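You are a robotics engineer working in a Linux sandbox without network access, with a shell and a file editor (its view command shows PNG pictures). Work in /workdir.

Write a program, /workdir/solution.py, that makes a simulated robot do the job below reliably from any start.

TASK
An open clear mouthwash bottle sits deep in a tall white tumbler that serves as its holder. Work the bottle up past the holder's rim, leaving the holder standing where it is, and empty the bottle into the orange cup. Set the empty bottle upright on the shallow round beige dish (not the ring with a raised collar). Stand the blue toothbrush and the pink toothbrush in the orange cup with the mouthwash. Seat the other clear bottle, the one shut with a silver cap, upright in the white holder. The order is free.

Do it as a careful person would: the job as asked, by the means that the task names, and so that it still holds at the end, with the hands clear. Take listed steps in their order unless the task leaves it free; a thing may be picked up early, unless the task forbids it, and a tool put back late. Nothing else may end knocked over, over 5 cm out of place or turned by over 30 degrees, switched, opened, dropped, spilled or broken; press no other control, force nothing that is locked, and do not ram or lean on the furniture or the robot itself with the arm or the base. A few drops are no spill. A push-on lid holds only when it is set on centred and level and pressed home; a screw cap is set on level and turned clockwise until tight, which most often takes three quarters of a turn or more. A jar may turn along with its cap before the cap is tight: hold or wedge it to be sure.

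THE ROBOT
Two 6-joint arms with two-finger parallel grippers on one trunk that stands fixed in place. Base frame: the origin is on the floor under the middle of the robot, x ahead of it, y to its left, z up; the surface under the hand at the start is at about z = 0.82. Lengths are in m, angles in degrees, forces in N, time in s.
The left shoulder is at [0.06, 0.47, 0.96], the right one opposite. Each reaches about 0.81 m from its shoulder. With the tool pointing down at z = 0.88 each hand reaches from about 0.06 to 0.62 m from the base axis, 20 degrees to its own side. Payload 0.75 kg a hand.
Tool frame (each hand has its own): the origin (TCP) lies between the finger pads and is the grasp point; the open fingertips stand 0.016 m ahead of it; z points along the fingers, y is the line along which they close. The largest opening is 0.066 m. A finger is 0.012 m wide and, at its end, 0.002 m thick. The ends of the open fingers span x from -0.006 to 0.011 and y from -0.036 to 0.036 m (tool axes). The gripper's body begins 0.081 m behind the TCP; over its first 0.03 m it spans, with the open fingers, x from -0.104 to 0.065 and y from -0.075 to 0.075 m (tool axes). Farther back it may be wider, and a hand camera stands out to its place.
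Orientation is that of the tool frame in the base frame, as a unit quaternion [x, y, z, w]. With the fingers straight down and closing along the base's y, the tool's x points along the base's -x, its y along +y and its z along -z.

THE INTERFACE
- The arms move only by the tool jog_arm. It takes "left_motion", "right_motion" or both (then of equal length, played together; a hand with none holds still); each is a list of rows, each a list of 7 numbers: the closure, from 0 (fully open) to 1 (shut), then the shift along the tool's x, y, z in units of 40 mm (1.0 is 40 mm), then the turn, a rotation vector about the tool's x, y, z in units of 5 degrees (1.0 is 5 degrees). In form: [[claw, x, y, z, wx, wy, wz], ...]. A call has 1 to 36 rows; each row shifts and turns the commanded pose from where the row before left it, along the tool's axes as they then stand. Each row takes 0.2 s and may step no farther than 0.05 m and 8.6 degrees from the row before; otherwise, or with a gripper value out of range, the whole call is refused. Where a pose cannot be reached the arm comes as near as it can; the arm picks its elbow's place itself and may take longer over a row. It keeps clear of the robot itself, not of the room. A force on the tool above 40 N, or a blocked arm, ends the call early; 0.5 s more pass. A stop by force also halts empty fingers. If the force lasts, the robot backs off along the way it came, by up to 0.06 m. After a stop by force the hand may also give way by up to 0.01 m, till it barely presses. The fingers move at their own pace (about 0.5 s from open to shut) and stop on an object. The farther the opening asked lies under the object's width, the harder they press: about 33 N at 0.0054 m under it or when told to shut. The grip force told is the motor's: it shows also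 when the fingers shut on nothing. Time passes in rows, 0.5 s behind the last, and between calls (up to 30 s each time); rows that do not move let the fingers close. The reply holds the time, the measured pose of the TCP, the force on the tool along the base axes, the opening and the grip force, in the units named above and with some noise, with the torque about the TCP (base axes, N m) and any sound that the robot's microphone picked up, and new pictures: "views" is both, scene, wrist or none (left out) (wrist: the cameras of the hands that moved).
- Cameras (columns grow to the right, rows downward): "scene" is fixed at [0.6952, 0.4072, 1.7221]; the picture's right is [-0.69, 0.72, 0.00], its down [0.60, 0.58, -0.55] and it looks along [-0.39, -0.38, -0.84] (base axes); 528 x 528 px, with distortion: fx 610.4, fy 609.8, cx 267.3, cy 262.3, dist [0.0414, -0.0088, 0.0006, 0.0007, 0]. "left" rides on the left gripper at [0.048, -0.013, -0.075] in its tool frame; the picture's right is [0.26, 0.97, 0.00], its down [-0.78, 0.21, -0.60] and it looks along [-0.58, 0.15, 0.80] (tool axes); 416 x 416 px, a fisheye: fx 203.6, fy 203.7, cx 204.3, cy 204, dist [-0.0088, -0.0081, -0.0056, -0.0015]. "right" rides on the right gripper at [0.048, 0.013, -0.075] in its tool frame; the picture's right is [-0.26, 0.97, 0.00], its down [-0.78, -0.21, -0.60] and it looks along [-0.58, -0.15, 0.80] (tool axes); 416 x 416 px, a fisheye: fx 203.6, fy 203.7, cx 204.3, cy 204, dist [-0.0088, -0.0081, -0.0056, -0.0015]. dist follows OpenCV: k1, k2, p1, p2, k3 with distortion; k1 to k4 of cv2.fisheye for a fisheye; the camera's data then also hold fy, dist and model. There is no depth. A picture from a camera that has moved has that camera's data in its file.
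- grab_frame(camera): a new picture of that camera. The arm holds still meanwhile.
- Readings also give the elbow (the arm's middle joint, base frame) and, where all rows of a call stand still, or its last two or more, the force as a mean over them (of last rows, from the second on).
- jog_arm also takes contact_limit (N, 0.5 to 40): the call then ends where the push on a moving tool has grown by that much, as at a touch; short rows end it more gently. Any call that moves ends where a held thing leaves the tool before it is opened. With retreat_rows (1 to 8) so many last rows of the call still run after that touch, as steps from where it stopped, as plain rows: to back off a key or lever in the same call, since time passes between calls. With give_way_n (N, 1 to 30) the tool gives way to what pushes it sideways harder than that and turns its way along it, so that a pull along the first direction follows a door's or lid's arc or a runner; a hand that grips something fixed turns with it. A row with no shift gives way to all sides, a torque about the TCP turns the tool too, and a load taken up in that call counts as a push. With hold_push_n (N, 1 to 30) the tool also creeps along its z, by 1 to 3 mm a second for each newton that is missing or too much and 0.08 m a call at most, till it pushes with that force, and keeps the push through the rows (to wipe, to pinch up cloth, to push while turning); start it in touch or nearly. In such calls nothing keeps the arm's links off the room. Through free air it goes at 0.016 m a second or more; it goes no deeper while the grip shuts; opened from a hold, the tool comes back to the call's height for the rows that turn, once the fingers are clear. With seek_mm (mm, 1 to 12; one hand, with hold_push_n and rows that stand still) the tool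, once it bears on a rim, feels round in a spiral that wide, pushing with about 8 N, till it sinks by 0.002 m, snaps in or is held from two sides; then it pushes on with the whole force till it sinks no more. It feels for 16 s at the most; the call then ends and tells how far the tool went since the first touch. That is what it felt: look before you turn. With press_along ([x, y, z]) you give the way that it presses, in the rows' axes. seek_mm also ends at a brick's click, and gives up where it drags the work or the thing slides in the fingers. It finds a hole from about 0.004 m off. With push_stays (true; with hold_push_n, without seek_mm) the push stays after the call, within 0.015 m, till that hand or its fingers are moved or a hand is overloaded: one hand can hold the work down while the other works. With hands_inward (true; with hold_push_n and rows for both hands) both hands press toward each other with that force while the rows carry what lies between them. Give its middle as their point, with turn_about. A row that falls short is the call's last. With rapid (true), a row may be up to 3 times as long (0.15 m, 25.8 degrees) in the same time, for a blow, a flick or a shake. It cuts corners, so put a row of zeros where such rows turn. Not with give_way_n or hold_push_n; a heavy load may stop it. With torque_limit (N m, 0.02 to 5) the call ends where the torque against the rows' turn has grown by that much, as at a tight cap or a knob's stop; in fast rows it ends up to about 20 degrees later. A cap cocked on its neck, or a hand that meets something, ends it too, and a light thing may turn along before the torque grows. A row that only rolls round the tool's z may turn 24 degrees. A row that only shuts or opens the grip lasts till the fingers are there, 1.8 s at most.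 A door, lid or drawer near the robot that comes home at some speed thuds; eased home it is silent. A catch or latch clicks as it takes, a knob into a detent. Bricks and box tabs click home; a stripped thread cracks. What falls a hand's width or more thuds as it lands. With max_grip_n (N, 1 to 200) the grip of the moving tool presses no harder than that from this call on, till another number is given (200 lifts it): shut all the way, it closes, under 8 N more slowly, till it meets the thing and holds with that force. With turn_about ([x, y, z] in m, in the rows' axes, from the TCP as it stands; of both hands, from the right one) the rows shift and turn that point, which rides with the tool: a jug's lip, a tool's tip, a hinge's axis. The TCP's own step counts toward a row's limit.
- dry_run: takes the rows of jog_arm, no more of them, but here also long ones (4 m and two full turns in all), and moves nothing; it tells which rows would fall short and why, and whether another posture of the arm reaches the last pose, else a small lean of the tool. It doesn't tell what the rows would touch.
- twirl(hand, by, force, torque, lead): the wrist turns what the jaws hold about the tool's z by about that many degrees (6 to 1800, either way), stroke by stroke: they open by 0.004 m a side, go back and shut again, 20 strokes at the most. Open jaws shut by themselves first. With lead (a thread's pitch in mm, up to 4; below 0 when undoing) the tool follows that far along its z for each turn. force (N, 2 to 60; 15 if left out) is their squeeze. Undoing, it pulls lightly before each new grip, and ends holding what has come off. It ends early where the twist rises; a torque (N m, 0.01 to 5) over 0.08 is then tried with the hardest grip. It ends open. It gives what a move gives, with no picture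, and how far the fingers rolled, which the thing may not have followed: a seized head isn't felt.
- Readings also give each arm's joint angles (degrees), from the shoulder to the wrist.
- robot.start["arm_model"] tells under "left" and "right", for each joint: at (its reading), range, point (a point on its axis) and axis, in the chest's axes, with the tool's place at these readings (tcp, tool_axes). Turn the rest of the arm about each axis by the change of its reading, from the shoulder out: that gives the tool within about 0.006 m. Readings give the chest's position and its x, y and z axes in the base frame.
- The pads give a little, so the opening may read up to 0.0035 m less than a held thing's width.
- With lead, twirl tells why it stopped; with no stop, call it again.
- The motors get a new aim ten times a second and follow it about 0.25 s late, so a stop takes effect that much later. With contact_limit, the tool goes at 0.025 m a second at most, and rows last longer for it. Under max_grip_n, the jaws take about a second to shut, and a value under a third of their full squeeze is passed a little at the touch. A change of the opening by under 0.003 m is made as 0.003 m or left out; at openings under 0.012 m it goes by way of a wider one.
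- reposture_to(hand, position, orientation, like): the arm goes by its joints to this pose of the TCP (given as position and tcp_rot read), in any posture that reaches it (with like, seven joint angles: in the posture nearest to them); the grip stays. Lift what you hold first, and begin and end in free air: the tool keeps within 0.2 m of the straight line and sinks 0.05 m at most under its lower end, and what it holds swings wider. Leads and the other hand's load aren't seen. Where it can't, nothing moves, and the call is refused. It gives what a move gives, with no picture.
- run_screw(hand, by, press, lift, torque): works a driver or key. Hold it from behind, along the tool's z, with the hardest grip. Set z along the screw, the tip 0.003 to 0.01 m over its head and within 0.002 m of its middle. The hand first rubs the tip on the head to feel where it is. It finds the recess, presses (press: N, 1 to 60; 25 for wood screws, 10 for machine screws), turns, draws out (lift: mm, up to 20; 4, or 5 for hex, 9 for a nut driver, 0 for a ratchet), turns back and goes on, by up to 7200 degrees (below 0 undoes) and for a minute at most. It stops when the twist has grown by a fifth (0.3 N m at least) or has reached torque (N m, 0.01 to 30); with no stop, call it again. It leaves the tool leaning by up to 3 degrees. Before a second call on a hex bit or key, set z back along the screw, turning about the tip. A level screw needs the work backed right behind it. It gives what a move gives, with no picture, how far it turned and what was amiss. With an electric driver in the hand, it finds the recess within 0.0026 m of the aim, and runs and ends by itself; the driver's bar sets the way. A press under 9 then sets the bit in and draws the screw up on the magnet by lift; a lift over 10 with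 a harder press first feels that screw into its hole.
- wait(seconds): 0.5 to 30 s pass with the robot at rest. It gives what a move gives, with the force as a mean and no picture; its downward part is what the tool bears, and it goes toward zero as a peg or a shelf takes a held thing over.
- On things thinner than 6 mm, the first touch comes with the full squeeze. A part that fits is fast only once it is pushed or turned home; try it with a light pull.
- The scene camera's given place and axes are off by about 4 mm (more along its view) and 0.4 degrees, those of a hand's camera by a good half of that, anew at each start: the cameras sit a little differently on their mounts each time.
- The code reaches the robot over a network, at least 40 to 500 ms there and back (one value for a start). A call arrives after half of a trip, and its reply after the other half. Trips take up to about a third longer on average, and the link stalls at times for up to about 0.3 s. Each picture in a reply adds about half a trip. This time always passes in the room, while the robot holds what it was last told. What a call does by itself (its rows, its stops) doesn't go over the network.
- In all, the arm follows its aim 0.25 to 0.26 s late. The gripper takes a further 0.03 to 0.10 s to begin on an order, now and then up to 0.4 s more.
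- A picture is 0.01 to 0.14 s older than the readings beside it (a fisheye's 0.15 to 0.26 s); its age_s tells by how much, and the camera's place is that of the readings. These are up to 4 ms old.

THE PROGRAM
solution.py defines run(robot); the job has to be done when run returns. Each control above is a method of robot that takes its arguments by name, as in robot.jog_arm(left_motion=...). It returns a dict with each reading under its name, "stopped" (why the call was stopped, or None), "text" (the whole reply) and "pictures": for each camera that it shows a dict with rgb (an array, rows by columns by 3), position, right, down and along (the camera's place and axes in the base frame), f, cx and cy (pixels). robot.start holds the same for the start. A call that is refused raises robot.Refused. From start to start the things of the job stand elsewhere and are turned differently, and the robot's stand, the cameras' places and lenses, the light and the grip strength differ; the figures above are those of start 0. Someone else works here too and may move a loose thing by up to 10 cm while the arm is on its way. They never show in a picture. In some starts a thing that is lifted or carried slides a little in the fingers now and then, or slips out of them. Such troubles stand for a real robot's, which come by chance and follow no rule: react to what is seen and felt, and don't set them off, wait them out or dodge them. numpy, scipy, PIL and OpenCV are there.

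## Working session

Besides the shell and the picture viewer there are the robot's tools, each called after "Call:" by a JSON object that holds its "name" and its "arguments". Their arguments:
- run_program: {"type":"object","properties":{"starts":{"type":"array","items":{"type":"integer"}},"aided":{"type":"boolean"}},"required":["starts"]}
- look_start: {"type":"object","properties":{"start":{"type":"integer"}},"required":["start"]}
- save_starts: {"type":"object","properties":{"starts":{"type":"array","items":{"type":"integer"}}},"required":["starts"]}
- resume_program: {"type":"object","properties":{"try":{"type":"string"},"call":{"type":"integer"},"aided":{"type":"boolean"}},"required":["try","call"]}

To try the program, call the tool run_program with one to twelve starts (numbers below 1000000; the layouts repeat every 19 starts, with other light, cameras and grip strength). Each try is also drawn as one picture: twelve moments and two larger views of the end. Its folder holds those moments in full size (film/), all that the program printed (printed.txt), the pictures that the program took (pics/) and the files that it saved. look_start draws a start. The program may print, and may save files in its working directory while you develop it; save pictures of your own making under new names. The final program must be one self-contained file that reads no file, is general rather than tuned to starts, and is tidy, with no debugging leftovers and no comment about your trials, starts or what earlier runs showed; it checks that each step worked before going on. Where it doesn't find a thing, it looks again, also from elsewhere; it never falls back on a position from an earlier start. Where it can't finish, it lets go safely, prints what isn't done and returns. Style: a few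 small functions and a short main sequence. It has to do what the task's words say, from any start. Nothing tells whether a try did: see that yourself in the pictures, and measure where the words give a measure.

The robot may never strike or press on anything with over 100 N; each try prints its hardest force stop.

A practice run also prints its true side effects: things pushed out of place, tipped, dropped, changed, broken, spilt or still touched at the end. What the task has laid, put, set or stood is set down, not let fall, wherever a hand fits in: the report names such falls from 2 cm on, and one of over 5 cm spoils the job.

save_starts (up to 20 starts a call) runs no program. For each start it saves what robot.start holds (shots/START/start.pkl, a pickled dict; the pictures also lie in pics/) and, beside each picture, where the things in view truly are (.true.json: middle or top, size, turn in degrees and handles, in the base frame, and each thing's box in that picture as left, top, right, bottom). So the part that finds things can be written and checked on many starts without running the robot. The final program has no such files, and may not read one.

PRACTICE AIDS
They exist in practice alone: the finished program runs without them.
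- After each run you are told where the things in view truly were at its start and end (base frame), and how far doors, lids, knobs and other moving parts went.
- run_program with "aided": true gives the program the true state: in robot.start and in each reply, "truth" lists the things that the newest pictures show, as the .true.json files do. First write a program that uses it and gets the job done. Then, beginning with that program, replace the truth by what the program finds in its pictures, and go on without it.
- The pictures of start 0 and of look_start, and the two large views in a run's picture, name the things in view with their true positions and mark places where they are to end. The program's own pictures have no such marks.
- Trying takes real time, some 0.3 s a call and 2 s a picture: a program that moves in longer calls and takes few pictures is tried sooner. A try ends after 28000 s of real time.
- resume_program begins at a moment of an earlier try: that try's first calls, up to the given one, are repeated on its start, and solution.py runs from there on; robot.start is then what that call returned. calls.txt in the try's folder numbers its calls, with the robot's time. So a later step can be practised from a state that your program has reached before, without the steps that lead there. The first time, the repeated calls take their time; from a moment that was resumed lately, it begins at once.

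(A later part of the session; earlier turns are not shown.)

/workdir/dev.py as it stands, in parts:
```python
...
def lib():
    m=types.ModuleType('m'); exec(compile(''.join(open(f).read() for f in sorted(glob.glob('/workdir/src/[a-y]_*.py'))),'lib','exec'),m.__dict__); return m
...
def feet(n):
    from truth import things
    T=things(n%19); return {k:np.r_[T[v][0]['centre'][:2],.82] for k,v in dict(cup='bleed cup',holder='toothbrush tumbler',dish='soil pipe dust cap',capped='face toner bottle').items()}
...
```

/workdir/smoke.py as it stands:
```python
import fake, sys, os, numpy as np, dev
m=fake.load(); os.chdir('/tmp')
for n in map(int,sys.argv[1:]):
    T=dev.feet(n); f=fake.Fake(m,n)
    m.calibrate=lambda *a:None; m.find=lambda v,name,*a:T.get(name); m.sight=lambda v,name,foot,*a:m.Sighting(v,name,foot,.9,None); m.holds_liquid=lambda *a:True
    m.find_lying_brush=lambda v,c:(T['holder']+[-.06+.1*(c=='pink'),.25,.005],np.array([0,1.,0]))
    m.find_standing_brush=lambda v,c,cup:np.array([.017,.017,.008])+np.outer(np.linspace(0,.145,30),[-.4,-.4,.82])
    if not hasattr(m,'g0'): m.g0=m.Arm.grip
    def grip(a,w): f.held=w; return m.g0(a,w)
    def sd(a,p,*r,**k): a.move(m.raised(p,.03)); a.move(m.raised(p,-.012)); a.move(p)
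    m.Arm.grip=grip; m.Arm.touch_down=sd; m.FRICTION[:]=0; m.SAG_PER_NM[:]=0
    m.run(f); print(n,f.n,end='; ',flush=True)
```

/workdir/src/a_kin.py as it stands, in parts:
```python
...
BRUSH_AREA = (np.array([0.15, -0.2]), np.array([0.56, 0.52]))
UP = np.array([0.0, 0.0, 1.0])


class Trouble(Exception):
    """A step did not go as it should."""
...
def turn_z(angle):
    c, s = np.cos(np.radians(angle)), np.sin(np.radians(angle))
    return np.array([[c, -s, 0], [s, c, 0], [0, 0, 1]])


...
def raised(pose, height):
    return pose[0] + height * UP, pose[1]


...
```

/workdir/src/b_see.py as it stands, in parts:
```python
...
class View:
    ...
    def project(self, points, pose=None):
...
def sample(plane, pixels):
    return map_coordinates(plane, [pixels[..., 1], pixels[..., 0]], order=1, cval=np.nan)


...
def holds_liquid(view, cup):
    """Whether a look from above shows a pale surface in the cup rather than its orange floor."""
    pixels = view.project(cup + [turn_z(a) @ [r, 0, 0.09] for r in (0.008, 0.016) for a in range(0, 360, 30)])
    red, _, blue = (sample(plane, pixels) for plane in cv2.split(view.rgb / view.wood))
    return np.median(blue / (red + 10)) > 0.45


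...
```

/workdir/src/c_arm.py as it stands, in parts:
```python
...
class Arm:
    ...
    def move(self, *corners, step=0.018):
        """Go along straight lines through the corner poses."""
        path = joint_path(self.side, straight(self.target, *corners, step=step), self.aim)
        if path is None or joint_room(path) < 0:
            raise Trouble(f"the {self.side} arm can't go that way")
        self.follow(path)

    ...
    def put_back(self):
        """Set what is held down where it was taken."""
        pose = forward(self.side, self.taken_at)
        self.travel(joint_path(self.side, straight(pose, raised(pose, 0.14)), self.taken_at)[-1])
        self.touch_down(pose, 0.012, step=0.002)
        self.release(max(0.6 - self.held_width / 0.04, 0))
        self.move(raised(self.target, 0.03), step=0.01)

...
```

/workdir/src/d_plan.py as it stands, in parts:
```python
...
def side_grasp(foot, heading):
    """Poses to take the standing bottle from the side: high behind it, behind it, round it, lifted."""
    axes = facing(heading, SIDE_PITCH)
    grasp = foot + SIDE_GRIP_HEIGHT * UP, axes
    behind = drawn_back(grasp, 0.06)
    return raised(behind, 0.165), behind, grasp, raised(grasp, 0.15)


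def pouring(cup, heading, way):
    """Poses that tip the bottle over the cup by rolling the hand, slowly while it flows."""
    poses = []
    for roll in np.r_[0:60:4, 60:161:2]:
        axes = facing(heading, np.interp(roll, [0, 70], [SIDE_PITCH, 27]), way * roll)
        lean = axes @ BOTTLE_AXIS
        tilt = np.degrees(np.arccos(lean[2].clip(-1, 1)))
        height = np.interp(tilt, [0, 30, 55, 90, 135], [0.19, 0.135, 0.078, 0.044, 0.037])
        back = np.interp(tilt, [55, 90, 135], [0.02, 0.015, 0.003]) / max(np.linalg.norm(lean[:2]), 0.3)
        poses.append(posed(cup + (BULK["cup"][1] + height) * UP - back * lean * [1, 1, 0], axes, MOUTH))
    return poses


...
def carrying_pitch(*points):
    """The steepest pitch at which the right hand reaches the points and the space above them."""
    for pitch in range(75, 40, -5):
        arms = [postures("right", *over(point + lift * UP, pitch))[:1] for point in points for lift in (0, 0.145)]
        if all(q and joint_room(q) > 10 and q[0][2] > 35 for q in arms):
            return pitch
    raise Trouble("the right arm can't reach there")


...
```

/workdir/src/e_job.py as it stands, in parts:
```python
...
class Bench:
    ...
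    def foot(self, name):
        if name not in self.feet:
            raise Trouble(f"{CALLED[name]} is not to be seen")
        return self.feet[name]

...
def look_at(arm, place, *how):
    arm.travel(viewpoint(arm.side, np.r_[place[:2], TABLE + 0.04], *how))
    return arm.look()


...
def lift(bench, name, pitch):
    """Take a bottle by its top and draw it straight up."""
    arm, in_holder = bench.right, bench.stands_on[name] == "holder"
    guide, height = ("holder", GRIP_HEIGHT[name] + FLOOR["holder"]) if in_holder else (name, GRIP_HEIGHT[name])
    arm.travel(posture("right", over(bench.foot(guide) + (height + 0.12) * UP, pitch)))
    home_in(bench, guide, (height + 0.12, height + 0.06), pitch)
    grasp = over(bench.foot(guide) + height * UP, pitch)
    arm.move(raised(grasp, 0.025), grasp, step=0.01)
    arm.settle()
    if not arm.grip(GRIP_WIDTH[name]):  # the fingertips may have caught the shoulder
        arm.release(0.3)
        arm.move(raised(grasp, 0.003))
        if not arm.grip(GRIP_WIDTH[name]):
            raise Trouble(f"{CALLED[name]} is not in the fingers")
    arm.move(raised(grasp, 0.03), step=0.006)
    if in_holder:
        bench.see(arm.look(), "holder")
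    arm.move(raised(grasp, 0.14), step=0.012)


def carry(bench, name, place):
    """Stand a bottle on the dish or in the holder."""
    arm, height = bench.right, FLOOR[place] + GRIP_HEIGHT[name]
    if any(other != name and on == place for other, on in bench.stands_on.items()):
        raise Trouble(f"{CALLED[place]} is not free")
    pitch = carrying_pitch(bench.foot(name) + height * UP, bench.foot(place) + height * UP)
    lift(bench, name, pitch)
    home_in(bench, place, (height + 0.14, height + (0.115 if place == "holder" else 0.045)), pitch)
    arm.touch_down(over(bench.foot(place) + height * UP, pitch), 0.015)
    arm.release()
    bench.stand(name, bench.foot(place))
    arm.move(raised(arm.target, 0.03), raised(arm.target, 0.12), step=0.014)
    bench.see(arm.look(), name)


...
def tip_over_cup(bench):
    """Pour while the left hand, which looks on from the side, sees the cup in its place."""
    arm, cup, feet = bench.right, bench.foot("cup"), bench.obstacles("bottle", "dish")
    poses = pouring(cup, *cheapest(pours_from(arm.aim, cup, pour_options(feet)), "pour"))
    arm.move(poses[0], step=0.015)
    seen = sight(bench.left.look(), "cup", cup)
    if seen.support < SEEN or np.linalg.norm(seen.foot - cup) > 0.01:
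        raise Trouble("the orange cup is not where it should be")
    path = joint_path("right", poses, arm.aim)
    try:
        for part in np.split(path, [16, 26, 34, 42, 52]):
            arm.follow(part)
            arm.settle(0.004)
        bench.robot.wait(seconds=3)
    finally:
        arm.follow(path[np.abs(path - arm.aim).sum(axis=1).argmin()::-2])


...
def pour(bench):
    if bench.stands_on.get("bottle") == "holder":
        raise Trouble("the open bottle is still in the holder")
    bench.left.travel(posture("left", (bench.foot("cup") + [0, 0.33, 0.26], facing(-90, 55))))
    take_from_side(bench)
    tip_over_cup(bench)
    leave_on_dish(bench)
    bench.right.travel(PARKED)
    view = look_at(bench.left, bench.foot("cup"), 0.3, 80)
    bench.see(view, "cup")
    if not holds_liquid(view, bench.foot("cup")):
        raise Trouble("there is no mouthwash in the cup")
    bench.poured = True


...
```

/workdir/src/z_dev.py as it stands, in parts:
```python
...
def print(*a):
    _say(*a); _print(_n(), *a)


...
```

```bash
cd /workdir && python - <<'E'
import re
def sub(f,a,b,n=1):
    s=open(f).read(); assert s.count(a)>=1,(f,a); open(f,'w').write(s.replace(a,b))
sub('src/b_see.py','''    pixels = view.project(cup + [turn_z(a) @ [r, 0, 0.09] for r in (0.008, 0.016) for a in range(0, 360, 30)])
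    red, _, blue = (sample(plane, pixels) for plane in cv2.split(view.rgb / view.wood))
    return np.median(blue / (red + 10)) > 0.45''','''    pixels = view.project(cup + [turn_z(a) @ [r, 0, 0.09] for r in (0.008, 0.016, 0.024) for a in range(0, 360, 15)])
    red, _, blue = (sample(plane, pixels) for plane in cv2.split(view.rgb / view.wood))
    return np.mean(blue / (red + 10) > 0.5) > 0.15''')
sub('src/e_job.py','look_at(bench.left, bench.foot("cup"), 0.3, 80)','look_at(bench.left, bench.foot("cup"), 0.3, 90)')
sub('src/a_kin.py','UP = np.array([0.0, 0.0, 1.0])\n','UP = np.array([0.0, 0.0, 1.0])\nCARRY = 0.17  # the lift that takes a bottle over all the other things\n')
sub('src/d_plan.py','for lift in (0, 0.145)]','for lift in (0, CARRY)]')
sub('src/d_plan.py','raised(grasp, 0.15)','raised(grasp, 0.16)')
sub('src/d_plan.py','[0.19, 0.135,','[0.205, 0.14,')
sub('src/e_job.py','arm.move(raised(grasp, 0.14), step=0.012)','arm.move(raised(grasp, CARRY), step=0.012)')
sub('src/e_job.py','(height + 0.14, height +','(height + CARRY, height +')
sub('src/c_arm.py','raised(pose, 0.14)), self.taken_at','raised(pose, 0.16)), self.taken_at')
sub('src/e_job.py','> 0.01:\n        raise Trouble("the orange cup','> 0.012:\n        raise Trouble("the orange cup')
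E
./build.sh; python - <<'E'
import dev,numpy as np
m=dev.lib()
for n in range(19):
    T=dev.feet(n); U=m.UP
    try: print(n,m.carrying_pitch(T['holder']+.137*U,T['dish']+.137*U),m.carrying_pitch(T['holder']+.123*U,T['capped']+.123*U),end=' | ')
    except m.Trouble as t: print(n,t)
E
time python smoke.py 0 1 2 3 4 5 6 7 8 9 10 11 12 13 14 15 16 17 18 2>&1 | tail -30
```

```text
1141 solution.py
0 75 75 | 1 70 75 | 2 75 75 | 3 75 75 | 4 75 75 | 5 70 75 | 6 75 75 | 7 70 75 | 8 70 75 | 9 75 75 | 10 75 75 | 11 75 75 | 12 70 75 | 13 75 75 | 14 70 75 | 15 75 75 | 16 70 75 | 17 75 75 | 18 75 75 | 0 142; 1 142; 2 142; 3 142; 4 142; 5 142; 6 142; 7 142; 8 142; 9 142; 10 142; 11 142; 12 142; 13 142; 14 142; 15 142; 16 142; 17 142; 18 142; 
real	1m36.901s
user	1m35.006s
sys	0m3.198s
```

Call:
{"name": "run_program", "arguments": {"starts": [29,33,36,37,38,39,40,41,42,43,45,46], "aided": true}}

```text
start 29: the program ran to its end; ended at 346 s after 188 calls; force stops 0; side effects: toner was dropped, not set down; picture: runs/014_start29/film.png
truly, at the start (base frame, m): mouthwash bottle middle [0.32, -0.12, 0.894], turned 90.0 degrees; bleed cup middle [0.382, -0.005, 0.865], turned 75.0 degrees; soil pipe dust cap middle [0.298, -0.261, 0.828], turned -38.0 degrees; toothbrush middle [0.264, 0.207, 0.825], turned 162.0 degrees; bleed cup top [0.382, -0.005, 0.824], turned 75.0 degrees; toothbrush middle [0.364, 0.207, 0.825], turned 161.0 degrees; face toner bottle middle [0.245, -0.406, 0.881], turned 167.0 degrees; tumbler top [0.32, -0.12, 0.825], turned 90.0 degrees; lid middle [0.245, -0.406, 0.938], turned 167.0 degrees; toothbrush tumbler middle [0.32, -0.12, 0.869], turned 90.0 degrees; screwdriver switch middle [0.523, -0.21, 0.862],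 slid to 0.0 (shut 0.0, open 0.014); lid middle [0.42, -0.39, 0.828], turned 90.0 degrees; cordless screwdriver middle [0.521, -0.28, 0.837], turned 90.0 degrees; flush valve flapper middle [0.515, -0.023, 0.835], turned 120.0 degrees; toilet floor flange middle [0.535, 0.15, 0.84], turned 90.0 degrees; copper press joint middle [0.6, 0.04, 0.833], turned -90.0 degrees
truly, at the end (base frame, m): mouthwash bottle middle [0.3, -0.252, 0.893], turned 177.0 degrees; bleed cup middle [0.382, -0.006, 0.865], turned 76.0 degrees; soil pipe dust cap middle [0.299, -0.26, 0.828], turned -38.0 degrees; toothbrush middle [0.372, -0.024, 0.889], turned -84.0 degrees; bleed cup top [0.382, -0.006, 0.824], turned 76.0 degrees; toothbrush middle [0.386, -0.027, 0.89], turned -78.0 degrees; face toner bottle middle [0.319, -0.119, 0.886], turned -155.0 degrees; tumbler top [0.319, -0.119, 0.825], turned 90.0 degrees; lid middle [0.42, -0.39, 0.828], turned 90.0 degrees; detail scrubbing brush middle [0.501, -0.53, 0.827], turned 95.0 degrees; new tap cartridge middle [0.58, -0.51, 0.848], turned 90.0 degrees; battery pack middle [0.53, 0.3, 0.851], turned 90.0 degrees; hose clip band middle [0.619, -0.42, 0.847], slid to 0.0 (shut -0.037, open 0.037); battery pack middle [0.62, 0.35, 0.851], turned 90.0 degrees; cistern fill nozzle middle [0.56, -0.62, 0.841], turned 90.0 degrees; clipped hose coupling middle [0.646, -0.42, 0.841], turned -90.0 degrees
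truly, parts that move: screwdriver switch slides from 0 (shut) to 14 (open) mm: 0 at the start, 0 to 0 on the way, 0 at the end; hose clip band slides from -37 (shut) to 37 (open) mm: 0 at the start, 0 to 0 on the way, 0 at the end; moisture meter switch slides from 0 (shut) to 14 (open) mm: 0 at the start, 0 to 0 on the way, 0 at the end; silicone dispenser plunger slides from 0 (shut) to 16 (open) mm: -0 at the start, -0 to -0 on the way, -0 at the end
67 Trouble: the right arm was stopped: stopped in row 1 (right hand): the held thing left the tool; the commanded pose is now the measured one.
116 refused reposture_to it found no way there; nothing moved

start 33: the program ran to its end; ended at 159 s after 91 calls; force stops 0; side effects: none; picture: runs/014_start33/film.png
truly, at the start (base frame, m): mouthwash bottle middle [0.32, -0.07, 0.894], turned 90.0 degrees; bleed cup middle [0.377, 0.062, 0.865], turned -4.0 degrees; soil pipe dust cap middle [0.427, -0.096, 0.828], turned -85.0 degrees; toothbrush middle [0.264, 0.256, 0.825], turned 162.0 degrees; bleed cup top [0.377, 0.062, 0.824], turned -4.0 degrees; toothbrush middle [0.364, 0.256, 0.825], turned 161.0 degrees; face toner bottle middle [0.325, -0.198, 0.881], turned 141.0 degrees; tumbler top [0.32, -0.07, 0.825], turned 90.0 degrees; lid middle [0.325, -0.198, 0.938], turned 141.0 degrees; toothbrush tumbler middle [0.32, -0.07, 0.869], turned 90.0 degrees; screwdriver switch middle [0.523, -0.161, 0.862], slid to 0.0 (shut 0.0, open 0.014); cordless screwdriver middle [0.521, -0.23, 0.837], turned 90.0 degrees; flush valve flapper middle [0.515, 0.027, 0.835], turned 120.0 degrees; lid middle [0.42, -0.34, 0.828], turned 90.0 degrees; toilet floor flange middle [0.535, 0.2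, 0.84], turned 90.0 degrees
truly, at the end (base frame, m): mouthwash bottle middle [0.32, -0.07, 0.894], turned 90.0 degrees; bleed cup middle [0.377, 0.062, 0.865], turned -4.0 degrees; soil pipe dust cap middle [0.427, -0.096, 0.828], turned -85.0 degrees; toothbrush middle [0.264, 0.256, 0.825], turned 162.0 degrees; toothbrush middle [0.364, 0.256, 0.825], turned 161.0 degrees; face toner bottle middle [0.325, -0.198, 0.881], turned 141.0 degrees; tumbler top [0.32, -0.07, 0.825], turned 90.0 degrees; sealant pot middle [0.52, 0.48, 0.84], turned 90.0 degrees; detail scrubbing brush middle [0.501, -0.48, 0.827], turned 95.0 degrees; battery pack middle [0.53, 0.35, 0.851], turned 90.0 degrees; lid middle [0.42, -0.34, 0.828], turned 90.0 degrees; new tap cartridge middle [0.58, -0.46, 0.848], turned 90.0 degrees; moisture meter switch middle [0.593, 0.541, 0.854], slid to 0.0 (shut 0.0, open 0.014); damp timber batten middle [0.505, 0.61, 0.832], turned 90.0 degrees; cistern fill nozzle middle [0.56, -0.57, 0.841], turned 90.0 degrees; lid middle [0.325, -0.198, 0.938], turned 141.0 degrees
truly, parts that move: screwdriver switch slides from 0 (shut) to 14 (open) mm: 0 at the start, 0 to 0 on the way, 0 at the end; hose clip band slides from -37 (shut) to 37 (open) mm: 0 at the start, 0 to 0 on the way, 0 at the end; moisture meter switch slides from 0 (shut) to 14 (open) mm: 0 at the start, 0 to 0 on the way, 0 at the end; silicone dispenser plunger slides from 0 (shut) to 16 (open) mm: -0 at the start, -0 to -0 on the way, -0 at the end
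29 Trouble: the pictures of the table don't agree.
58 Trouble: the pictures of the table don't agree.
87 Trouble: the pictures of the table don't agree.
91 Not done: set the open bottle on the dish.
91 Not done: seat the capped bottle in the holder.
91 Not done: empty the open bottle into the cup.
91 Not done: stand the blue toothbrush in the cup.
91 Not done: stand the pink toothbrush in the cup.

start 36: the program ran to its end; ended at 293 s after 167 calls; force stops 0; side effects: none; picture: runs/014_start36/film.png
truly, at the start (base frame, m): mouthwash bottle middle [0.32, -0.12, 0.894], turned 90.0 degrees; bleed cup middle [0.324, 0.061, 0.865], turned 72.0 degrees; soil pipe dust cap middle [0.392, -0.252, 0.828], turned -172.0 degrees; toothbrush middle [0.264, 0.207, 0.825], turned 162.0 degrees; bleed cup top [0.324, 0.061, 0.824], turned 72.0 degrees; toothbrush middle [0.364, 0.207, 0.825], turned 161.0 degrees; face toner bottle middle [0.242, -0.346, 0.881], turned 93.0 degrees; tumbler top [0.32, -0.12, 0.825], turned 90.0 degrees; toothbrush tumbler middle [0.32, -0.12, 0.869], turned 90.0 degrees; lid middle [0.242, -0.346, 0.938], turned 93.0 degrees; screwdriver switch middle [0.523, -0.21, 0.862], slid to 0.0 (shut 0.0, open 0.014); flush valve flapper middle [0.515, -0.023, 0.835], turned 120.0 degrees; toilet floor flange middle [0.535, 0.15, 0.84], turned 90.0 degrees; cordless screwdriver middle [0.521, -0.28, 0.837], turned 90.0 degrees; lid middle [0.42, -0.39, 0.828], turned 90.0 degrees; copper press joint middle [0.6, 0.04, 0.833], turned -90.0 degrees
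truly, at the end (base frame, m): mouthwash bottle middle [0.393, -0.232, 0.893], turned 78.0 degrees; bleed cup middle [0.32, 0.057, 0.865], turned 65.0 degrees; soil pipe dust cap middle [0.394, -0.251, 0.828], turned -172.0 degrees; toothbrush middle [0.308, 0.042, 0.89], turned -111.0 degrees; bleed cup top [0.32, 0.057, 0.824], turned 65.0 degrees; toothbrush middle [0.321, 0.035, 0.89], turned -82.0 degrees; face toner bottle middle [0.322, -0.12, 0.886], turned 111.0 degrees; tumbler top [0.321, -0.12, 0.825], turned 90.0 degrees; sealant pot middle [0.52, 0.43, 0.84], turned 90.0 degrees; lid middle [0.42, -0.39, 0.828], turned 90.0 degrees; detail scrubbing brush middle [0.501, -0.53, 0.827], turned 95.0 degrees; new tap cartridge middle [0.58, -0.51, 0.848], turned 90.0 degrees; battery pack middle [0.53, 0.3, 0.851], turned 90.0 degrees; hose clip band middle [0.619, -0.42, 0.847], slid to 0.0 (shut -0.037, open 0.037); battery pack middle [0.62, 0.35, 0.851], turned 90.0 degrees; cistern fill nozzle middle [0.56, -0.62, 0.841], turned 90.0 degrees
truly, parts that move: screwdriver switch slides from 0 (shut) to 14 (open) mm: 0 at the start, 0 to 0 on the way, 0 at the end; hose clip band slides from -37 (shut) to 37 (open) mm: 0 at the start, 0 to 0 on the way, 0 at the end; moisture meter switch slides from 0 (shut) to 14 (open) mm: 0 at the start, 0 to 0 on the way, 0 at the end; silicone dispenser plunger slides from 0 (shut) to 16 (open) mm: -0 at the start, -0 to -0 on the way, -0 at the end
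101 refused reposture_to it found no way there; nothing moved

start 37: the program ran to its end; ended at 466 s after 245 calls; force stops 0; side effects: none; picture: runs/014_start37/film.png
truly, at the start (base frame, m): mouthwash bottle middle [0.32, -0.12, 0.894], turned 90.0 degrees; bleed cup middle [0.333, 0.004, 0.865], turned -66.0 degrees; soil pipe dust cap middle [0.384, -0.264, 0.828], turned -174.0 degrees; toothbrush middle [0.264, 0.206, 0.825], turned 162.0 degrees; bleed cup top [0.333, 0.004, 0.824], turned -66.0 degrees; toothbrush middle [0.364, 0.206, 0.825], turned 161.0 degrees; face toner bottle middle [0.287, -0.316, 0.881], turned -106.0 degrees; tumbler top [0.32, -0.12, 0.825], turned 90.0 degrees; lid middle [0.287, -0.316, 0.938], turned -106.0 degrees; toothbrush tumbler middle [0.32, -0.12, 0.869], turned 90.0 degrees; screwdriver switch middle [0.523, -0.211, 0.862], slid to 0.0 (shut 0.0, open 0.014); sponge middle [0.37, 0.65, 0.836]; sealant pot middle [0.52, 0.43, 0.84], turned 90.0 degrees; damp timber batten middle [0.505, 0.56, 0.832], turned 90.0 degrees; cordless screwdriver middle [0.521, -0.28, 0.837], turned 90.0 degrees; lid middle [0.42, -0.39, 0.828], turned 90.0 degrees
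truly, at the end (base frame, m): mouthwash bottle middle [0.388, -0.262, 0.893], turned 158.0 degrees; bleed cup middle [0.333, 0.004, 0.865], turned -66.0 degrees; soil pipe dust cap middle [0.385, -0.263, 0.828], turned -174.0 degrees; toothbrush middle [0.264, 0.206, 0.825], turned 162.0 degrees; bleed cup top [0.333, 0.004, 0.824], turned -66.0 degrees; toothbrush middle [0.319, -0.012, 0.889], turned -87.0 degrees; face toner bottle middle [0.323, -0.117, 0.886], turned -87.0 degrees; tumbler top [0.322, -0.118, 0.825], turned 90.0 degrees; sealant pot middle [0.52, 0.43, 0.84], turned 90.0 degrees; lid middle [0.42, -0.39, 0.828], turned 90.0 degrees; detail scrubbing brush middle [0.501, -0.53, 0.827], turned 95.0 degrees; damp timber batten middle [0.505, 0.56, 0.832], turned 90.0 degrees; new tap cartridge middle [0.58, -0.51, 0.848], turned 90.0 degrees; battery pack middle [0.53, 0.3, 0.851], turned 90.0 degrees; hose clip band middle [0.618, -0.42, 0.847], slid to 0.0 (shut -0.037, open 0.037); sponge middle [0.37, 0.65, 0.836]
truly, parts that move: screwdriver switch slides from 0 (shut) to 14 (open) mm: 0 at the start, 0 to 0 on the way, 0 at the end; silicone dispenser plunger slides from 0 (shut) to 16 (open) mm: -0 at the start, -0 to -0 on the way, -0 at the end; hose clip band slides from -37 (shut) to 37 (open) mm: 0 at the start, 0 to 0 on the way, 0 at the end; moisture meter switch slides from 0 (shut) to 14 (open) mm: 0 at the start, 0 to 0 on the way, 0 at the end
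101 refused reposture_to it found no way there; nothing moved
125 Trouble: the blue toothbrush is not to be seen.
157 Trouble: the blue toothbrush is not to be seen.
189 Trouble: the blue toothbrush is not to be seen.
245 Not done: stand the blue toothbrush in the cup.

start 38: the program ran to its end; ended at 307 s after 175 calls; force stops 0; side effects: none; picture: runs/014_start38/film.png
truly, at the start (base frame, m): mouthwash bottle middle [0.37, -0.07, 0.894], turned 90.0 degrees; bleed cup middle [0.374, 0.047, 0.865], turned 179.0 degrees; soil pipe dust cap middle [0.458, -0.213, 0.828], turned 97.0 degrees; toothbrush middle [0.314, 0.256, 0.825], turned 162.0 degrees; bleed cup top [0.374, 0.047, 0.824], turned 179.0 degrees; toothbrush middle [0.414, 0.256, 0.825], turned 161.0 degrees; face toner bottle middle [0.281, -0.327, 0.881], turned 124.0 degrees; tumbler top [0.37, -0.07, 0.825], turned 90.0 degrees; toothbrush tumbler middle [0.37, -0.07, 0.869], turned 90.0 degrees; lid middle [0.281, -0.327, 0.938], turned 124.0 degrees; screwdriver switch middle [0.573, -0.161, 0.862], slid to 0.0 (shut 0.0, open 0.014); cordless screwdriver middle [0.571, -0.23, 0.837], turned 90.0 degrees; lid middle [0.47, -0.34, 0.828], turned 90.0 degrees
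truly, at the end (base frame, m): mouthwash bottle middle [0.46, -0.212, 0.893], turned 123.0 degrees; bleed cup middle [0.375, 0.042, 0.865], turned -180.0 degrees; soil pipe dust cap middle [0.459, -0.213, 0.828], turned 97.0 degrees; toothbrush middle [0.36, 0.026, 0.889], turned -74.0 degrees; bleed cup top [0.375, 0.042, 0.824], turned -180.0 degrees; toothbrush middle [0.373, 0.021, 0.889], turned -66.0 degrees; face toner bottle middle [0.369, -0.067, 0.886], turned 143.0 degrees; detail scrubbing brush middle [0.551, -0.48, 0.827], turned 95.0 degrees; lid middle [0.47, -0.34, 0.828], turned 90.0 degrees; battery pack middle [0.58, 0.35, 0.851], turned 90.0 degrees; new tap cartridge middle [0.63, -0.46, 0.848], turned 90.0 degrees; cistern fill nozzle middle [0.61, -0.57, 0.841], turned 90.0 degrees; battery pack middle [0.67, 0.4, 0.851], turned 90.0 degrees; hose clip band middle [0.668, -0.37, 0.847], slid to 0.0 (shut -0.037, open 0.037); shower rose middle [0.61, -0.655, 0.84], turned 90.0 degrees; battery pack middle [0.67, 0.3, 0.851], turned 90.0 degrees
truly, parts that move: screwdriver switch slides from 0 (shut) to 14 (open) mm: 0 at the start, 0 to 0 on the way, 0 at the end; hose clip band slides from -37 (shut) to 37 (open) mm: 0 at the start, 0 to 0 on the way, 0 at the end; moisture meter switch slides from 0 (shut) to 14 (open) mm: 0 at the start, 0 to 0 on the way, 0 at the end; silicone dispenser plunger slides from 0 (shut) to 16 (open) mm: -0 at the start, -0 to -0 on the way, -0 at the end
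103 refused reposture_to it found no way there; nothing moved
106 refused reposture_to it found no way there; nothing moved

start 39: the program ran to its end; ended at 312 s after 178 calls; force stops 0; side effects: none; picture: runs/014_start39/film.png
truly, at the start (base frame, m): mouthwash bottle middle [0.32, -0.02, 0.894], turned 90.0 degrees; bleed cup middle [0.33, 0.096, 0.865], turned 154.0 degrees; soil pipe dust cap middle [0.42, -0.076, 0.828], turned -1.0 degrees; toothbrush middle [0.264, 0.306, 0.825], turned 162.0 degrees; bleed cup top [0.33, 0.096, 0.824], turned 154.0 degrees; toothbrush middle [0.364, 0.306, 0.825], turned 161.0 degrees; face toner bottle middle [0.268, -0.247, 0.881], turned -126.0 degrees; tumbler top [0.32, -0.02, 0.825], turned 90.0 degrees; lid middle [0.268, -0.247, 0.938], turned -126.0 degrees; toothbrush tumbler middle [0.32, -0.02, 0.869], turned 90.0 degrees; detail scrubbing brush middle [0.501, -0.43, 0.827], turned 95.0 degrees; lid middle [0.42, -0.29, 0.828], turned 90.0 degrees; toilet floor flange middle [0.535, 0.25, 0.84], turned 90.0 degrees; flush valve flapper middle [0.515, 0.077, 0.835], turned 120.0 degrees; cistern fill nozzle middle [0.56, -0.52, 0.841], turned 90.0 degrees; new tap cartridge middle [0.58, -0.41, 0.848], turned 90.0 degrees
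truly, at the end (base frame, m): mouthwash bottle middle [0.425, -0.074, 0.893], turned 117.0 degrees; bleed cup middle [0.331, 0.09, 0.865], turned 155.0 degrees; soil pipe dust cap middle [0.42, -0.075, 0.828], turned -1.0 degrees; toothbrush middle [0.318, 0.074, 0.887], turned -42.0 degrees; bleed cup top [0.331, 0.09, 0.824], turned 155.0 degrees; toothbrush middle [0.328, 0.068, 0.891], turned -87.0 degrees; face toner bottle middle [0.322, -0.011, 0.886], turned -114.0 degrees; tumbler top [0.321, -0.013, 0.825], turned 91.0 degrees; battery pack middle [0.53, 0.4, 0.851], turned 90.0 degrees; sealant pot middle [0.52, 0.53, 0.84], turned 90.0 degrees; detail scrubbing brush middle [0.501, -0.43, 0.827], turned 95.0 degrees; cistern fill nozzle middle [0.56, -0.52, 0.841], turned 90.0 degrees; new tap cartridge middle [0.58, -0.41, 0.848], turned 90.0 degrees; battery pack middle [0.62, 0.45, 0.851], turned 90.0 degrees; moisture meter switch middle [0.593, 0.591, 0.854], slid to 0.0 (shut 0.0, open 0.014); lid middle [0.42, -0.29, 0.828], turned 90.0 degrees
truly, parts that move: moisture meter switch slides from 0 (shut) to 14 (open) mm: 0 at the start, 0 to 0 on the way, 0 at the end; hose clip band slides from -37 (shut) to 37 (open) mm: 0 at the start, 0 to 0 on the way, 0 at the end; screwdriver switch slides from 0 (shut) to 14 (open) mm: 0 at the start, 0 to 0 on the way, 0 at the end
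105 refused reposture_to it found no way there; nothing moved
108 refused reposture_to it found no way there; nothing moved

start 40: the program ran to its end; ended at 357 s after 178 calls; force stops 0; side effects: none; picture: runs/014_start40/film.png
truly, at the start (base frame, m): mouthwash bottle middle [0.32, -0.07, 0.894], turned 90.0 degrees; bleed cup middle [0.326, 0.057, 0.865], turned -100.0 degrees; soil pipe dust cap middle [0.322, -0.246, 0.828], turned -12.0 degrees; toothbrush middle [0.264, 0.256, 0.825], turned 162.0 degrees; bleed cup top [0.326, 0.057, 0.824], turned -100.0 degrees; toothbrush middle [0.364, 0.256, 0.825], turned 161.0 degrees; face toner bottle middle [0.319, -0.355, 0.881], turned 68.0 degrees; tumbler top [0.32, -0.07, 0.825], turned 90.0 degrees; toothbrush tumbler middle [0.32, -0.07, 0.869], turned 90.0 degrees; lid middle [0.319, -0.355, 0.938], turned 68.0 degrees; screwdriver switch middle [0.523, -0.161, 0.862], slid to 0.0 (shut 0.0, open 0.014); flush valve flapper middle [0.515, 0.027, 0.835], turned 120.0 degrees; cordless screwdriver middle [0.521, -0.23, 0.837], turned 90.0 degrees; lid middle [0.42, -0.34, 0.828], turned 90.0 degrees; toilet floor flange middle [0.535, 0.2, 0.84], turned 90.0 degrees
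truly, at the end (base frame, m): mouthwash bottle middle [0.321, -0.243, 0.893], turned 172.0 degrees; bleed cup middle [0.327, 0.053, 0.865], turned -97.0 degrees; soil pipe dust cap middle [0.325, -0.244, 0.828], turned -13.0 degrees; toothbrush middle [0.311, 0.038, 0.888], turned -65.0 degrees; bleed cup top [0.327, 0.053, 0.824], turned -97.0 degrees; toothbrush middle [0.326, 0.033, 0.891], turned -114.0 degrees; face toner bottle middle [0.324, -0.069, 0.886], turned 101.0 degrees; tumbler top [0.322, -0.07, 0.825], turned 90.0 degrees; sealant pot middle [0.52, 0.48, 0.84], turned 90.0 degrees; detail scrubbing brush middle [0.501, -0.48, 0.827], turned 95.0 degrees; battery pack middle [0.53, 0.35, 0.851], turned 90.0 degrees; new tap cartridge middle [0.58, -0.46, 0.848], turned 90.0 degrees; moisture meter switch middle [0.593, 0.541, 0.854], slid to 0.0 (shut 0.0, open 0.014); lid middle [0.42, -0.34, 0.828], turned 90.0 degrees; cistern fill nozzle middle [0.56, -0.57, 0.841], turned 90.0 degrees; damp timber batten middle [0.505, 0.61, 0.832], turned 90.0 degrees
truly, parts that move: screwdriver switch slides from 0 (shut) to 14 (open) mm: 0 at the start, 0 to 0 on the way, 0 at the end; moisture meter switch slides from 0 (shut) to 14 (open) mm: 0 at the start, 0 to 0 on the way, 0 at the end; hose clip band slides from -37 (shut) to 37 (open) mm: 0 at the start, 0 to 0 on the way, 0 at the end; silicone dispenser plunger slides from 0 (shut) to 16 (open) mm: -0 at the start, -0 to -0 on the way, -0 at the end
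102 refused reposture_to it found no way there; nothing moved

start 41: the program ran to its end; ended at 416 s after 221 calls; force stops 0; side effects: none; picture: runs/014_start41/film.png
truly, at the start (base frame, m): mouthwash bottle middle [0.32, -0.12, 0.894], turned 90.0 degrees; bleed cup middle [0.295, 0.04, 0.865], turned 152.0 degrees; soil pipe dust cap middle [0.404, -0.237, 0.828], turned -114.0 degrees; toothbrush middle [0.264, 0.206, 0.825], turned 162.0 degrees; bleed cup top [0.295, 0.04, 0.824], turned 152.0 degrees; toothbrush middle [0.364, 0.206, 0.825], turned 161.0 degrees; face toner bottle middle [0.288, -0.377, 0.881], turned 4.0 degrees; tumbler top [0.32, -0.12, 0.825], turned 90.0 degrees; lid middle [0.288, -0.377, 0.938], turned 4.0 degrees; toothbrush tumbler middle [0.32, -0.12, 0.869], turned 90.0 degrees; screwdriver switch middle [0.523, -0.211, 0.862], slid to 0.0 (shut 0.0, open 0.014); cordless screwdriver middle [0.521, -0.28, 0.837], turned 90.0 degrees; lid middle [0.42, -0.39, 0.828], turned 90.0 degrees; toilet floor flange middle [0.535, 0.15, 0.84], turned 90.0 degrees; flush valve flapper middle [0.515, -0.023, 0.835], turned 120.0 degrees; multilayer press joint middle [0.6, -0.15, 0.833], turned -90.0 degrees
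truly, at the end (base frame, m): mouthwash bottle middle [0.409, -0.236, 0.893], turned 85.0 degrees; bleed cup middle [0.295, 0.037, 0.865], turned 154.0 degrees; soil pipe dust cap middle [0.405, -0.237, 0.828], turned -114.0 degrees; toothbrush middle [0.278, 0.025, 0.889], turned -104.0 degrees; bleed cup top [0.295, 0.037, 0.824], turned 154.0 degrees; toothbrush middle [0.29, 0.016, 0.89], turned -94.0 degrees; face toner bottle middle [0.319, -0.117, 0.886], turned 36.0 degrees; tumbler top [0.319, -0.118, 0.825], turned 89.0 degrees; lid middle [0.42, -0.39, 0.828], turned 90.0 degrees; detail scrubbing brush middle [0.501, -0.53, 0.827], turned 95.0 degrees; new tap cartridge middle [0.58, -0.51, 0.848], turned 90.0 degrees; hose clip band middle [0.618, -0.42, 0.847], slid to 0.0 (shut -0.037, open 0.037); battery pack middle [0.53, 0.3, 0.851], turned 90.0 degrees; cistern fill nozzle middle [0.56, -0.62, 0.841], turned 90.0 degrees; clipped hose coupling middle [0.645, -0.42, 0.841], turned -90.0 degrees; cordless screwdriver middle [0.521, -0.28, 0.837], turned 90.0 degrees
truly, parts that move: screwdriver switch slides from 0 (shut) to 14 (open) mm: 0 at the start, 0 to 0 on the way, 0 at the end; moisture meter switch slides from 0 (shut) to 14 (open) mm: 0 at the start, 0 to 0 on the way, 0 at the end; hose clip band slides from -37 (shut) to 37 (open) mm: 0 at the start, 0 to 0 on the way, 0 at the end; silicone dispenser plunger slides from 0 (shut) to 16 (open) mm: -0 at the start, -0 to -0 on the way, -0 at the end
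101 refused reposture_to it found no way there; nothing moved
159 Trouble: the pink toothbrush is not in the fingers.

start 42: the program ran to its end; ended at 430 s after 222 calls; force stops 0; side effects: none; picture: runs/014_start42/film.png
truly, at the start (base frame, m): mouthwash bottle middle [0.32, -0.07, 0.894], turned 90.0 degrees; bleed cup middle [0.313, 0.043, 0.865], turned -162.0 degrees; soil pipe dust cap middle [0.403, -0.236, 0.828], turned 64.0 degrees; toothbrush middle [0.264, 0.256, 0.825], turned 162.0 degrees; bleed cup top [0.313, 0.043, 0.824], turned -162.0 degrees; toothbrush middle [0.364, 0.256, 0.825], turned 161.0 degrees; face toner bottle middle [0.278, -0.157, 0.881], turned -23.0 degrees; tumbler top [0.32, -0.07, 0.825], turned 90.0 degrees; lid middle [0.278, -0.157, 0.938], turned -23.0 degrees; toothbrush tumbler middle [0.32, -0.07, 0.869], turned 90.0 degrees; screwdriver switch middle [0.523, -0.161, 0.862], slid to 0.0 (shut 0.0, open 0.014); cordless screwdriver middle [0.521, -0.23, 0.837], turned 90.0 degrees; lid middle [0.42, -0.34, 0.828], turned 90.0 degrees; flush valve flapper middle [0.515, 0.027, 0.835], turned 120.0 degrees; toilet floor flange middle [0.535, 0.2, 0.84], turned 90.0 degrees
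truly, at the end (base frame, m): mouthwash bottle middle [0.404, -0.22, 0.893], turned 169.0 degrees; bleed cup middle [0.31, 0.043, 0.865], turned -164.0 degrees; soil pipe dust cap middle [0.404, -0.235, 0.828], turned 64.0 degrees; toothbrush middle [0.299, 0.027, 0.889], turned -102.0 degrees; bleed cup top [0.31, 0.043, 0.824], turned -164.0 degrees; toothbrush middle [0.312, 0.025, 0.892], turned -155.0 degrees; face toner bottle middle [0.32, -0.067, 0.886], turned -21.0 degrees; detail scrubbing brush middle [0.501, -0.48, 0.827], turned 95.0 degrees; battery pack middle [0.53, 0.35, 0.851], turned 90.0 degrees; new tap cartridge middle [0.58, -0.46, 0.848], turned 90.0 degrees; lid middle [0.42, -0.34, 0.828], turned 90.0 degrees; cistern fill nozzle middle [0.56, -0.57, 0.841], turned 90.0 degrees; hose clip band middle [0.618, -0.37, 0.847], slid to 0.0 (shut -0.037, open 0.037); shower rose middle [0.56, -0.655, 0.84], turned 90.0 degrees; clipped hose coupling middle [0.645, -0.37, 0.841], turned -90.0 degrees; sponge middle [0.37, 0.7, 0.836]
truly, parts that move: screwdriver switch slides from 0 (shut) to 14 (open) mm: 0 at the start, 0 to 0 on the way, 0 at the end; hose clip band slides from -37 (shut) to 37 (open) mm: 0 at the start, 0 to 0 on the way, 0 at the end; moisture meter switch slides from 0 (shut) to 14 (open) mm: 0 at the start, 0 to 0 on the way, 0 at the end; silicone dispenser plunger slides from 0 (shut) to 16 (open) mm: -0 at the start, -0 to -0 on the way, -0 at the end
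101 refused reposture_to it found no way there; nothing moved
155 Trouble: the pink toothbrush is not in the fingers.

start 43: the program ran to its end; ended at 446 s after 225 calls; force stops 0; side effects: none; picture: runs/014_start43/film.png
truly, at the start (base frame, m): mouthwash bottle middle [0.32, -0.07, 0.894], turned 90.0 degrees; bleed cup middle [0.291, 0.108, 0.865], turned 110.0 degrees; soil pipe dust cap middle [0.421, -0.103, 0.828], turned 179.0 degrees; toothbrush middle [0.264, 0.256, 0.825], turned 162.0 degrees; bleed cup top [0.291, 0.108, 0.824], turned 110.0 degrees; toothbrush middle [0.364, 0.256, 0.825], turned 161.0 degrees; face toner bottle middle [0.297, -0.273, 0.881], turned -37.0 degrees; tumbler top [0.32, -0.07, 0.825], turned 90.0 degrees; lid middle [0.297, -0.273, 0.938], turned -37.0 degrees; toothbrush tumbler middle [0.32, -0.07, 0.869], turned 90.0 degrees; screwdriver switch middle [0.523, -0.161, 0.862], slid to 0.0 (shut 0.0, open 0.014); flush valve flapper middle [0.515, 0.027, 0.835], turned 120.0 degrees; cordless screwdriver middle [0.521, -0.23, 0.837], turned 90.0 degrees; toilet floor flange middle [0.535, 0.2, 0.84], turned 90.0 degrees; lid middle [0.42, -0.34, 0.828], turned 90.0 degrees
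truly, at the end (base frame, m): mouthwash bottle middle [0.425, -0.1, 0.893], turned 78.0 degrees; bleed cup middle [0.293, 0.108, 0.865], turned 114.0 degrees; soil pipe dust cap middle [0.422, -0.102, 0.828], turned 179.0 degrees; toothbrush middle [0.28, 0.091, 0.888], turned -45.0 degrees; bleed cup top [0.293, 0.108, 0.824], turned 114.0 degrees; toothbrush middle [0.314, 0.107, 0.889], turned 37.0 degrees; face toner bottle middle [0.324, -0.065, 0.886], turned -21.0 degrees; tumbler top [0.323, -0.066, 0.825], turned 91.0 degrees; detail scrubbing brush middle [0.501, -0.48, 0.827], turned 95.0 degrees; sealant pot middle [0.52, 0.48, 0.84], turned 90.0 degrees; battery pack middle [0.53, 0.35, 0.851], turned 90.0 degrees; new tap cartridge middle [0.58, -0.46, 0.848], turned 90.0 degrees; lid middle [0.42, -0.34, 0.828], turned 90.0 degrees; cistern fill nozzle middle [0.56, -0.57, 0.841], turned 90.0 degrees; moisture meter switch middle [0.593, 0.541, 0.854], slid to 0.0 (shut 0.0, open 0.014); damp timber batten middle [0.505, 0.61, 0.832], turned 90.0 degrees
truly, parts that move: screwdriver switch slides from 0 (shut) to 14 (open) mm: 0 at the start, 0 to 0 on the way, 0 at the end; hose clip band slides from -37 (shut) to 37 (open) mm: 0 at the start, 0 to 0 on the way, 0 at the end; moisture meter switch slides from 0 (shut) to 14 (open) mm: 0 at the start, 0 to 0 on the way, 0 at the end; silicone dispenser plunger slides from 0 (shut) to 16 (open) mm: -0 at the start, -0 to -0 on the way, -0 at the end
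100 refused reposture_to it found no way there; nothing moved
103 refused reposture_to it found no way there; nothing moved
136 Trouble: the blue toothbrush is not in the fingers.

start 45: the program ran to its end; ended at 405 s after 213 calls; force stops 0; side effects: bleed cup tipped; spilled 60 ml or g; bleed cup was pushed out of place; something was spilt; picture: runs/014_start45/film.png
truly, at the start (base frame, m): mouthwash bottle middle [0.32, -0.02, 0.894], turned 90.0 degrees; bleed cup middle [0.381, 0.119, 0.865], turned -96.0 degrees; soil pipe dust cap middle [0.427, -0.106, 0.828], turned -98.0 degrees; toothbrush middle [0.264, 0.306, 0.825], turned 162.0 degrees; bleed cup top [0.381, 0.119, 0.824], turned -96.0 degrees; toothbrush middle [0.364, 0.306, 0.825], turned 161.0 degrees; face toner bottle middle [0.348, -0.222, 0.881], turned 55.0 degrees; tumbler top [0.32, -0.02, 0.825], turned 90.0 degrees; lid middle [0.348, -0.222, 0.938], turned 55.0 degrees; toothbrush tumbler middle [0.32, -0.02, 0.869], turned 90.0 degrees; screwdriver switch middle [0.523, -0.111, 0.862], slid to 0.0 (shut 0.0, open 0.014); cordless screwdriver middle [0.521, -0.18, 0.837], turned 90.0 degrees; lid middle [0.42, -0.29, 0.828], turned 90.0 degrees; toilet floor flange middle [0.535, 0.25, 0.84], turned 90.0 degrees; flush valve flapper middle [0.515, 0.077, 0.835], turned 120.0 degrees; battery pack middle [0.53, 0.4, 0.851], turned 90.0 degrees
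truly, at the end (base frame, m): mouthwash bottle middle [0.432, -0.103, 0.893], turned 138.0 degrees; bleed cup middle [0.332, 0.107, 0.856], turned -151.0 degrees; soil pipe dust cap middle [0.43, -0.105, 0.828], turned -98.0 degrees; toothbrush middle [0.264, 0.306, 0.825], turned 162.0 degrees; bleed cup top [0.354, 0.072, 0.852], turned -151.0 degrees; toothbrush middle [0.364, 0.306, 0.825], turned 161.0 degrees; face toner bottle middle [0.322, -0.017, 0.886], turned 74.0 degrees; tumbler top [0.321, -0.018, 0.825], turned 90.0 degrees; battery pack middle [0.53, 0.4, 0.851], turned 90.0 degrees; detail scrubbing brush middle [0.501, -0.43, 0.827], turned 95.0 degrees; sealant pot middle [0.52, 0.53, 0.84], turned 90.0 degrees; cistern fill nozzle middle [0.56, -0.52, 0.841], turned 90.0 degrees; new tap cartridge middle [0.58, -0.41, 0.848], turned 90.0 degrees; battery pack middle [0.62, 0.45, 0.851], turned 90.0 degrees; moisture meter switch middle [0.593, 0.591, 0.854], slid to 0.0 (shut 0.0, open 0.014); lid middle [0.42, -0.29, 0.828], turned 90.0 degrees
truly, parts that move: screwdriver switch slides from 0 (shut) to 14 (open) mm: 0 at the start, 0 to 0 on the way, 0 at the end; moisture meter switch slides from 0 (shut) to 14 (open) mm: 0 at the start, 0 to 0 on the way, 0 at the end; hose clip band slides from -37 (shut) to 37 (open) mm: 0 at the start, 0 to 0 on the way, 0 at the end
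102 refused reposture_to it found no way there; nothing moved
105 refused reposture_to it found no way there; nothing moved
121 Trouble: the orange cup is not where it should be.
151 Trouble: the orange cup is not to be seen.
180 Trouble: the orange cup is not to be seen.
209 Trouble: the orange cup is not to be seen.
213 Not done: empty the open bottle into the cup.
213 Not done: stand the blue toothbrush in the cup.
213 Not done: stand the pink toothbrush in the cup.

start 46: the program ran to its end; ended at 365 s after 178 calls; force stops 0; side effects: none; picture: runs/014_start46/film.png
truly, at the start (base frame, m): mouthwash bottle middle [0.32, -0.02, 0.894], turned 90.0 degrees; bleed cup middle [0.274, 0.1, 0.865], turned -108.0 degrees; soil pipe dust cap middle [0.408, -0.183, 0.828], turned -20.0 degrees; toothbrush middle [0.264, 0.306, 0.825], turned 162.0 degrees; bleed cup top [0.274, 0.1, 0.824], turned -108.0 degrees; toothbrush middle [0.364, 0.306, 0.825], turned 161.0 degrees; face toner bottle middle [0.238, -0.263, 0.881], turned 152.0 degrees; tumbler top [0.32, -0.02, 0.825], turned 90.0 degrees; lid middle [0.238, -0.263, 0.938], turned 152.0 degrees; toothbrush tumbler middle [0.32, -0.02, 0.869], turned 90.0 degrees; detail scrubbing brush middle [0.501, -0.43, 0.827], turned 95.0 degrees; lid middle [0.42, -0.29, 0.828], turned 90.0 degrees; toilet floor flange middle [0.535, 0.25, 0.84], turned 90.0 degrees; flush valve flapper middle [0.515, 0.077, 0.835], turned 120.0 degrees; cistern fill nozzle middle [0.56, -0.52, 0.841], turned 90.0 degrees; new tap cartridge middle [0.58, -0.41, 0.848], turned 90.0 degrees
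truly, at the end (base frame, m): mouthwash bottle middle [0.412, -0.183, 0.893], turned 159.0 degrees; bleed cup middle [0.278, 0.1, 0.865], turned -107.0 degrees; soil pipe dust cap middle [0.409, -0.182, 0.828], turned -20.0 degrees; toothbrush middle [0.264, 0.083, 0.887], turned -52.0 degrees; bleed cup top [0.278, 0.1, 0.824], turned -107.0 degrees; toothbrush middle [0.299, 0.096, 0.889], turned 22.0 degrees; face toner bottle middle [0.322, -0.016, 0.886], turned 162.0 degrees; battery pack middle [0.53, 0.4, 0.851], turned 90.0 degrees; sealant pot middle [0.52, 0.53, 0.84], turned 90.0 degrees; detail scrubbing brush middle [0.501, -0.43, 0.827], turned 95.0 degrees; cistern fill nozzle middle [0.56, -0.52, 0.841], turned 90.0 degrees; new tap cartridge middle [0.58, -0.41, 0.848], turned 90.0 degrees; battery pack middle [0.62, 0.45, 0.851], turned 90.0 degrees; moisture meter switch middle [0.593, 0.591, 0.854], slid to 0.0 (shut 0.0, open 0.014); lid middle [0.42, -0.29, 0.828], turned 90.0 degrees; damp timber batten middle [0.505, 0.66, 0.832], turned 90.0 degrees
truly, parts that move: moisture meter switch slides from 0 (shut) to 14 (open) mm: 0 at the start, 0 to 0 on the way, 0 at the end; hose clip band slides from -37 (shut) to 37 (open) mm: 0 at the start, 0 to 0 on the way, 0 at the end; screwdriver switch slides from 0 (shut) to 14 (open) mm: 0 at the start, 0 to 0 on the way, 0 at the end
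106 refused reposture_to it found no way there; nothing moved
```

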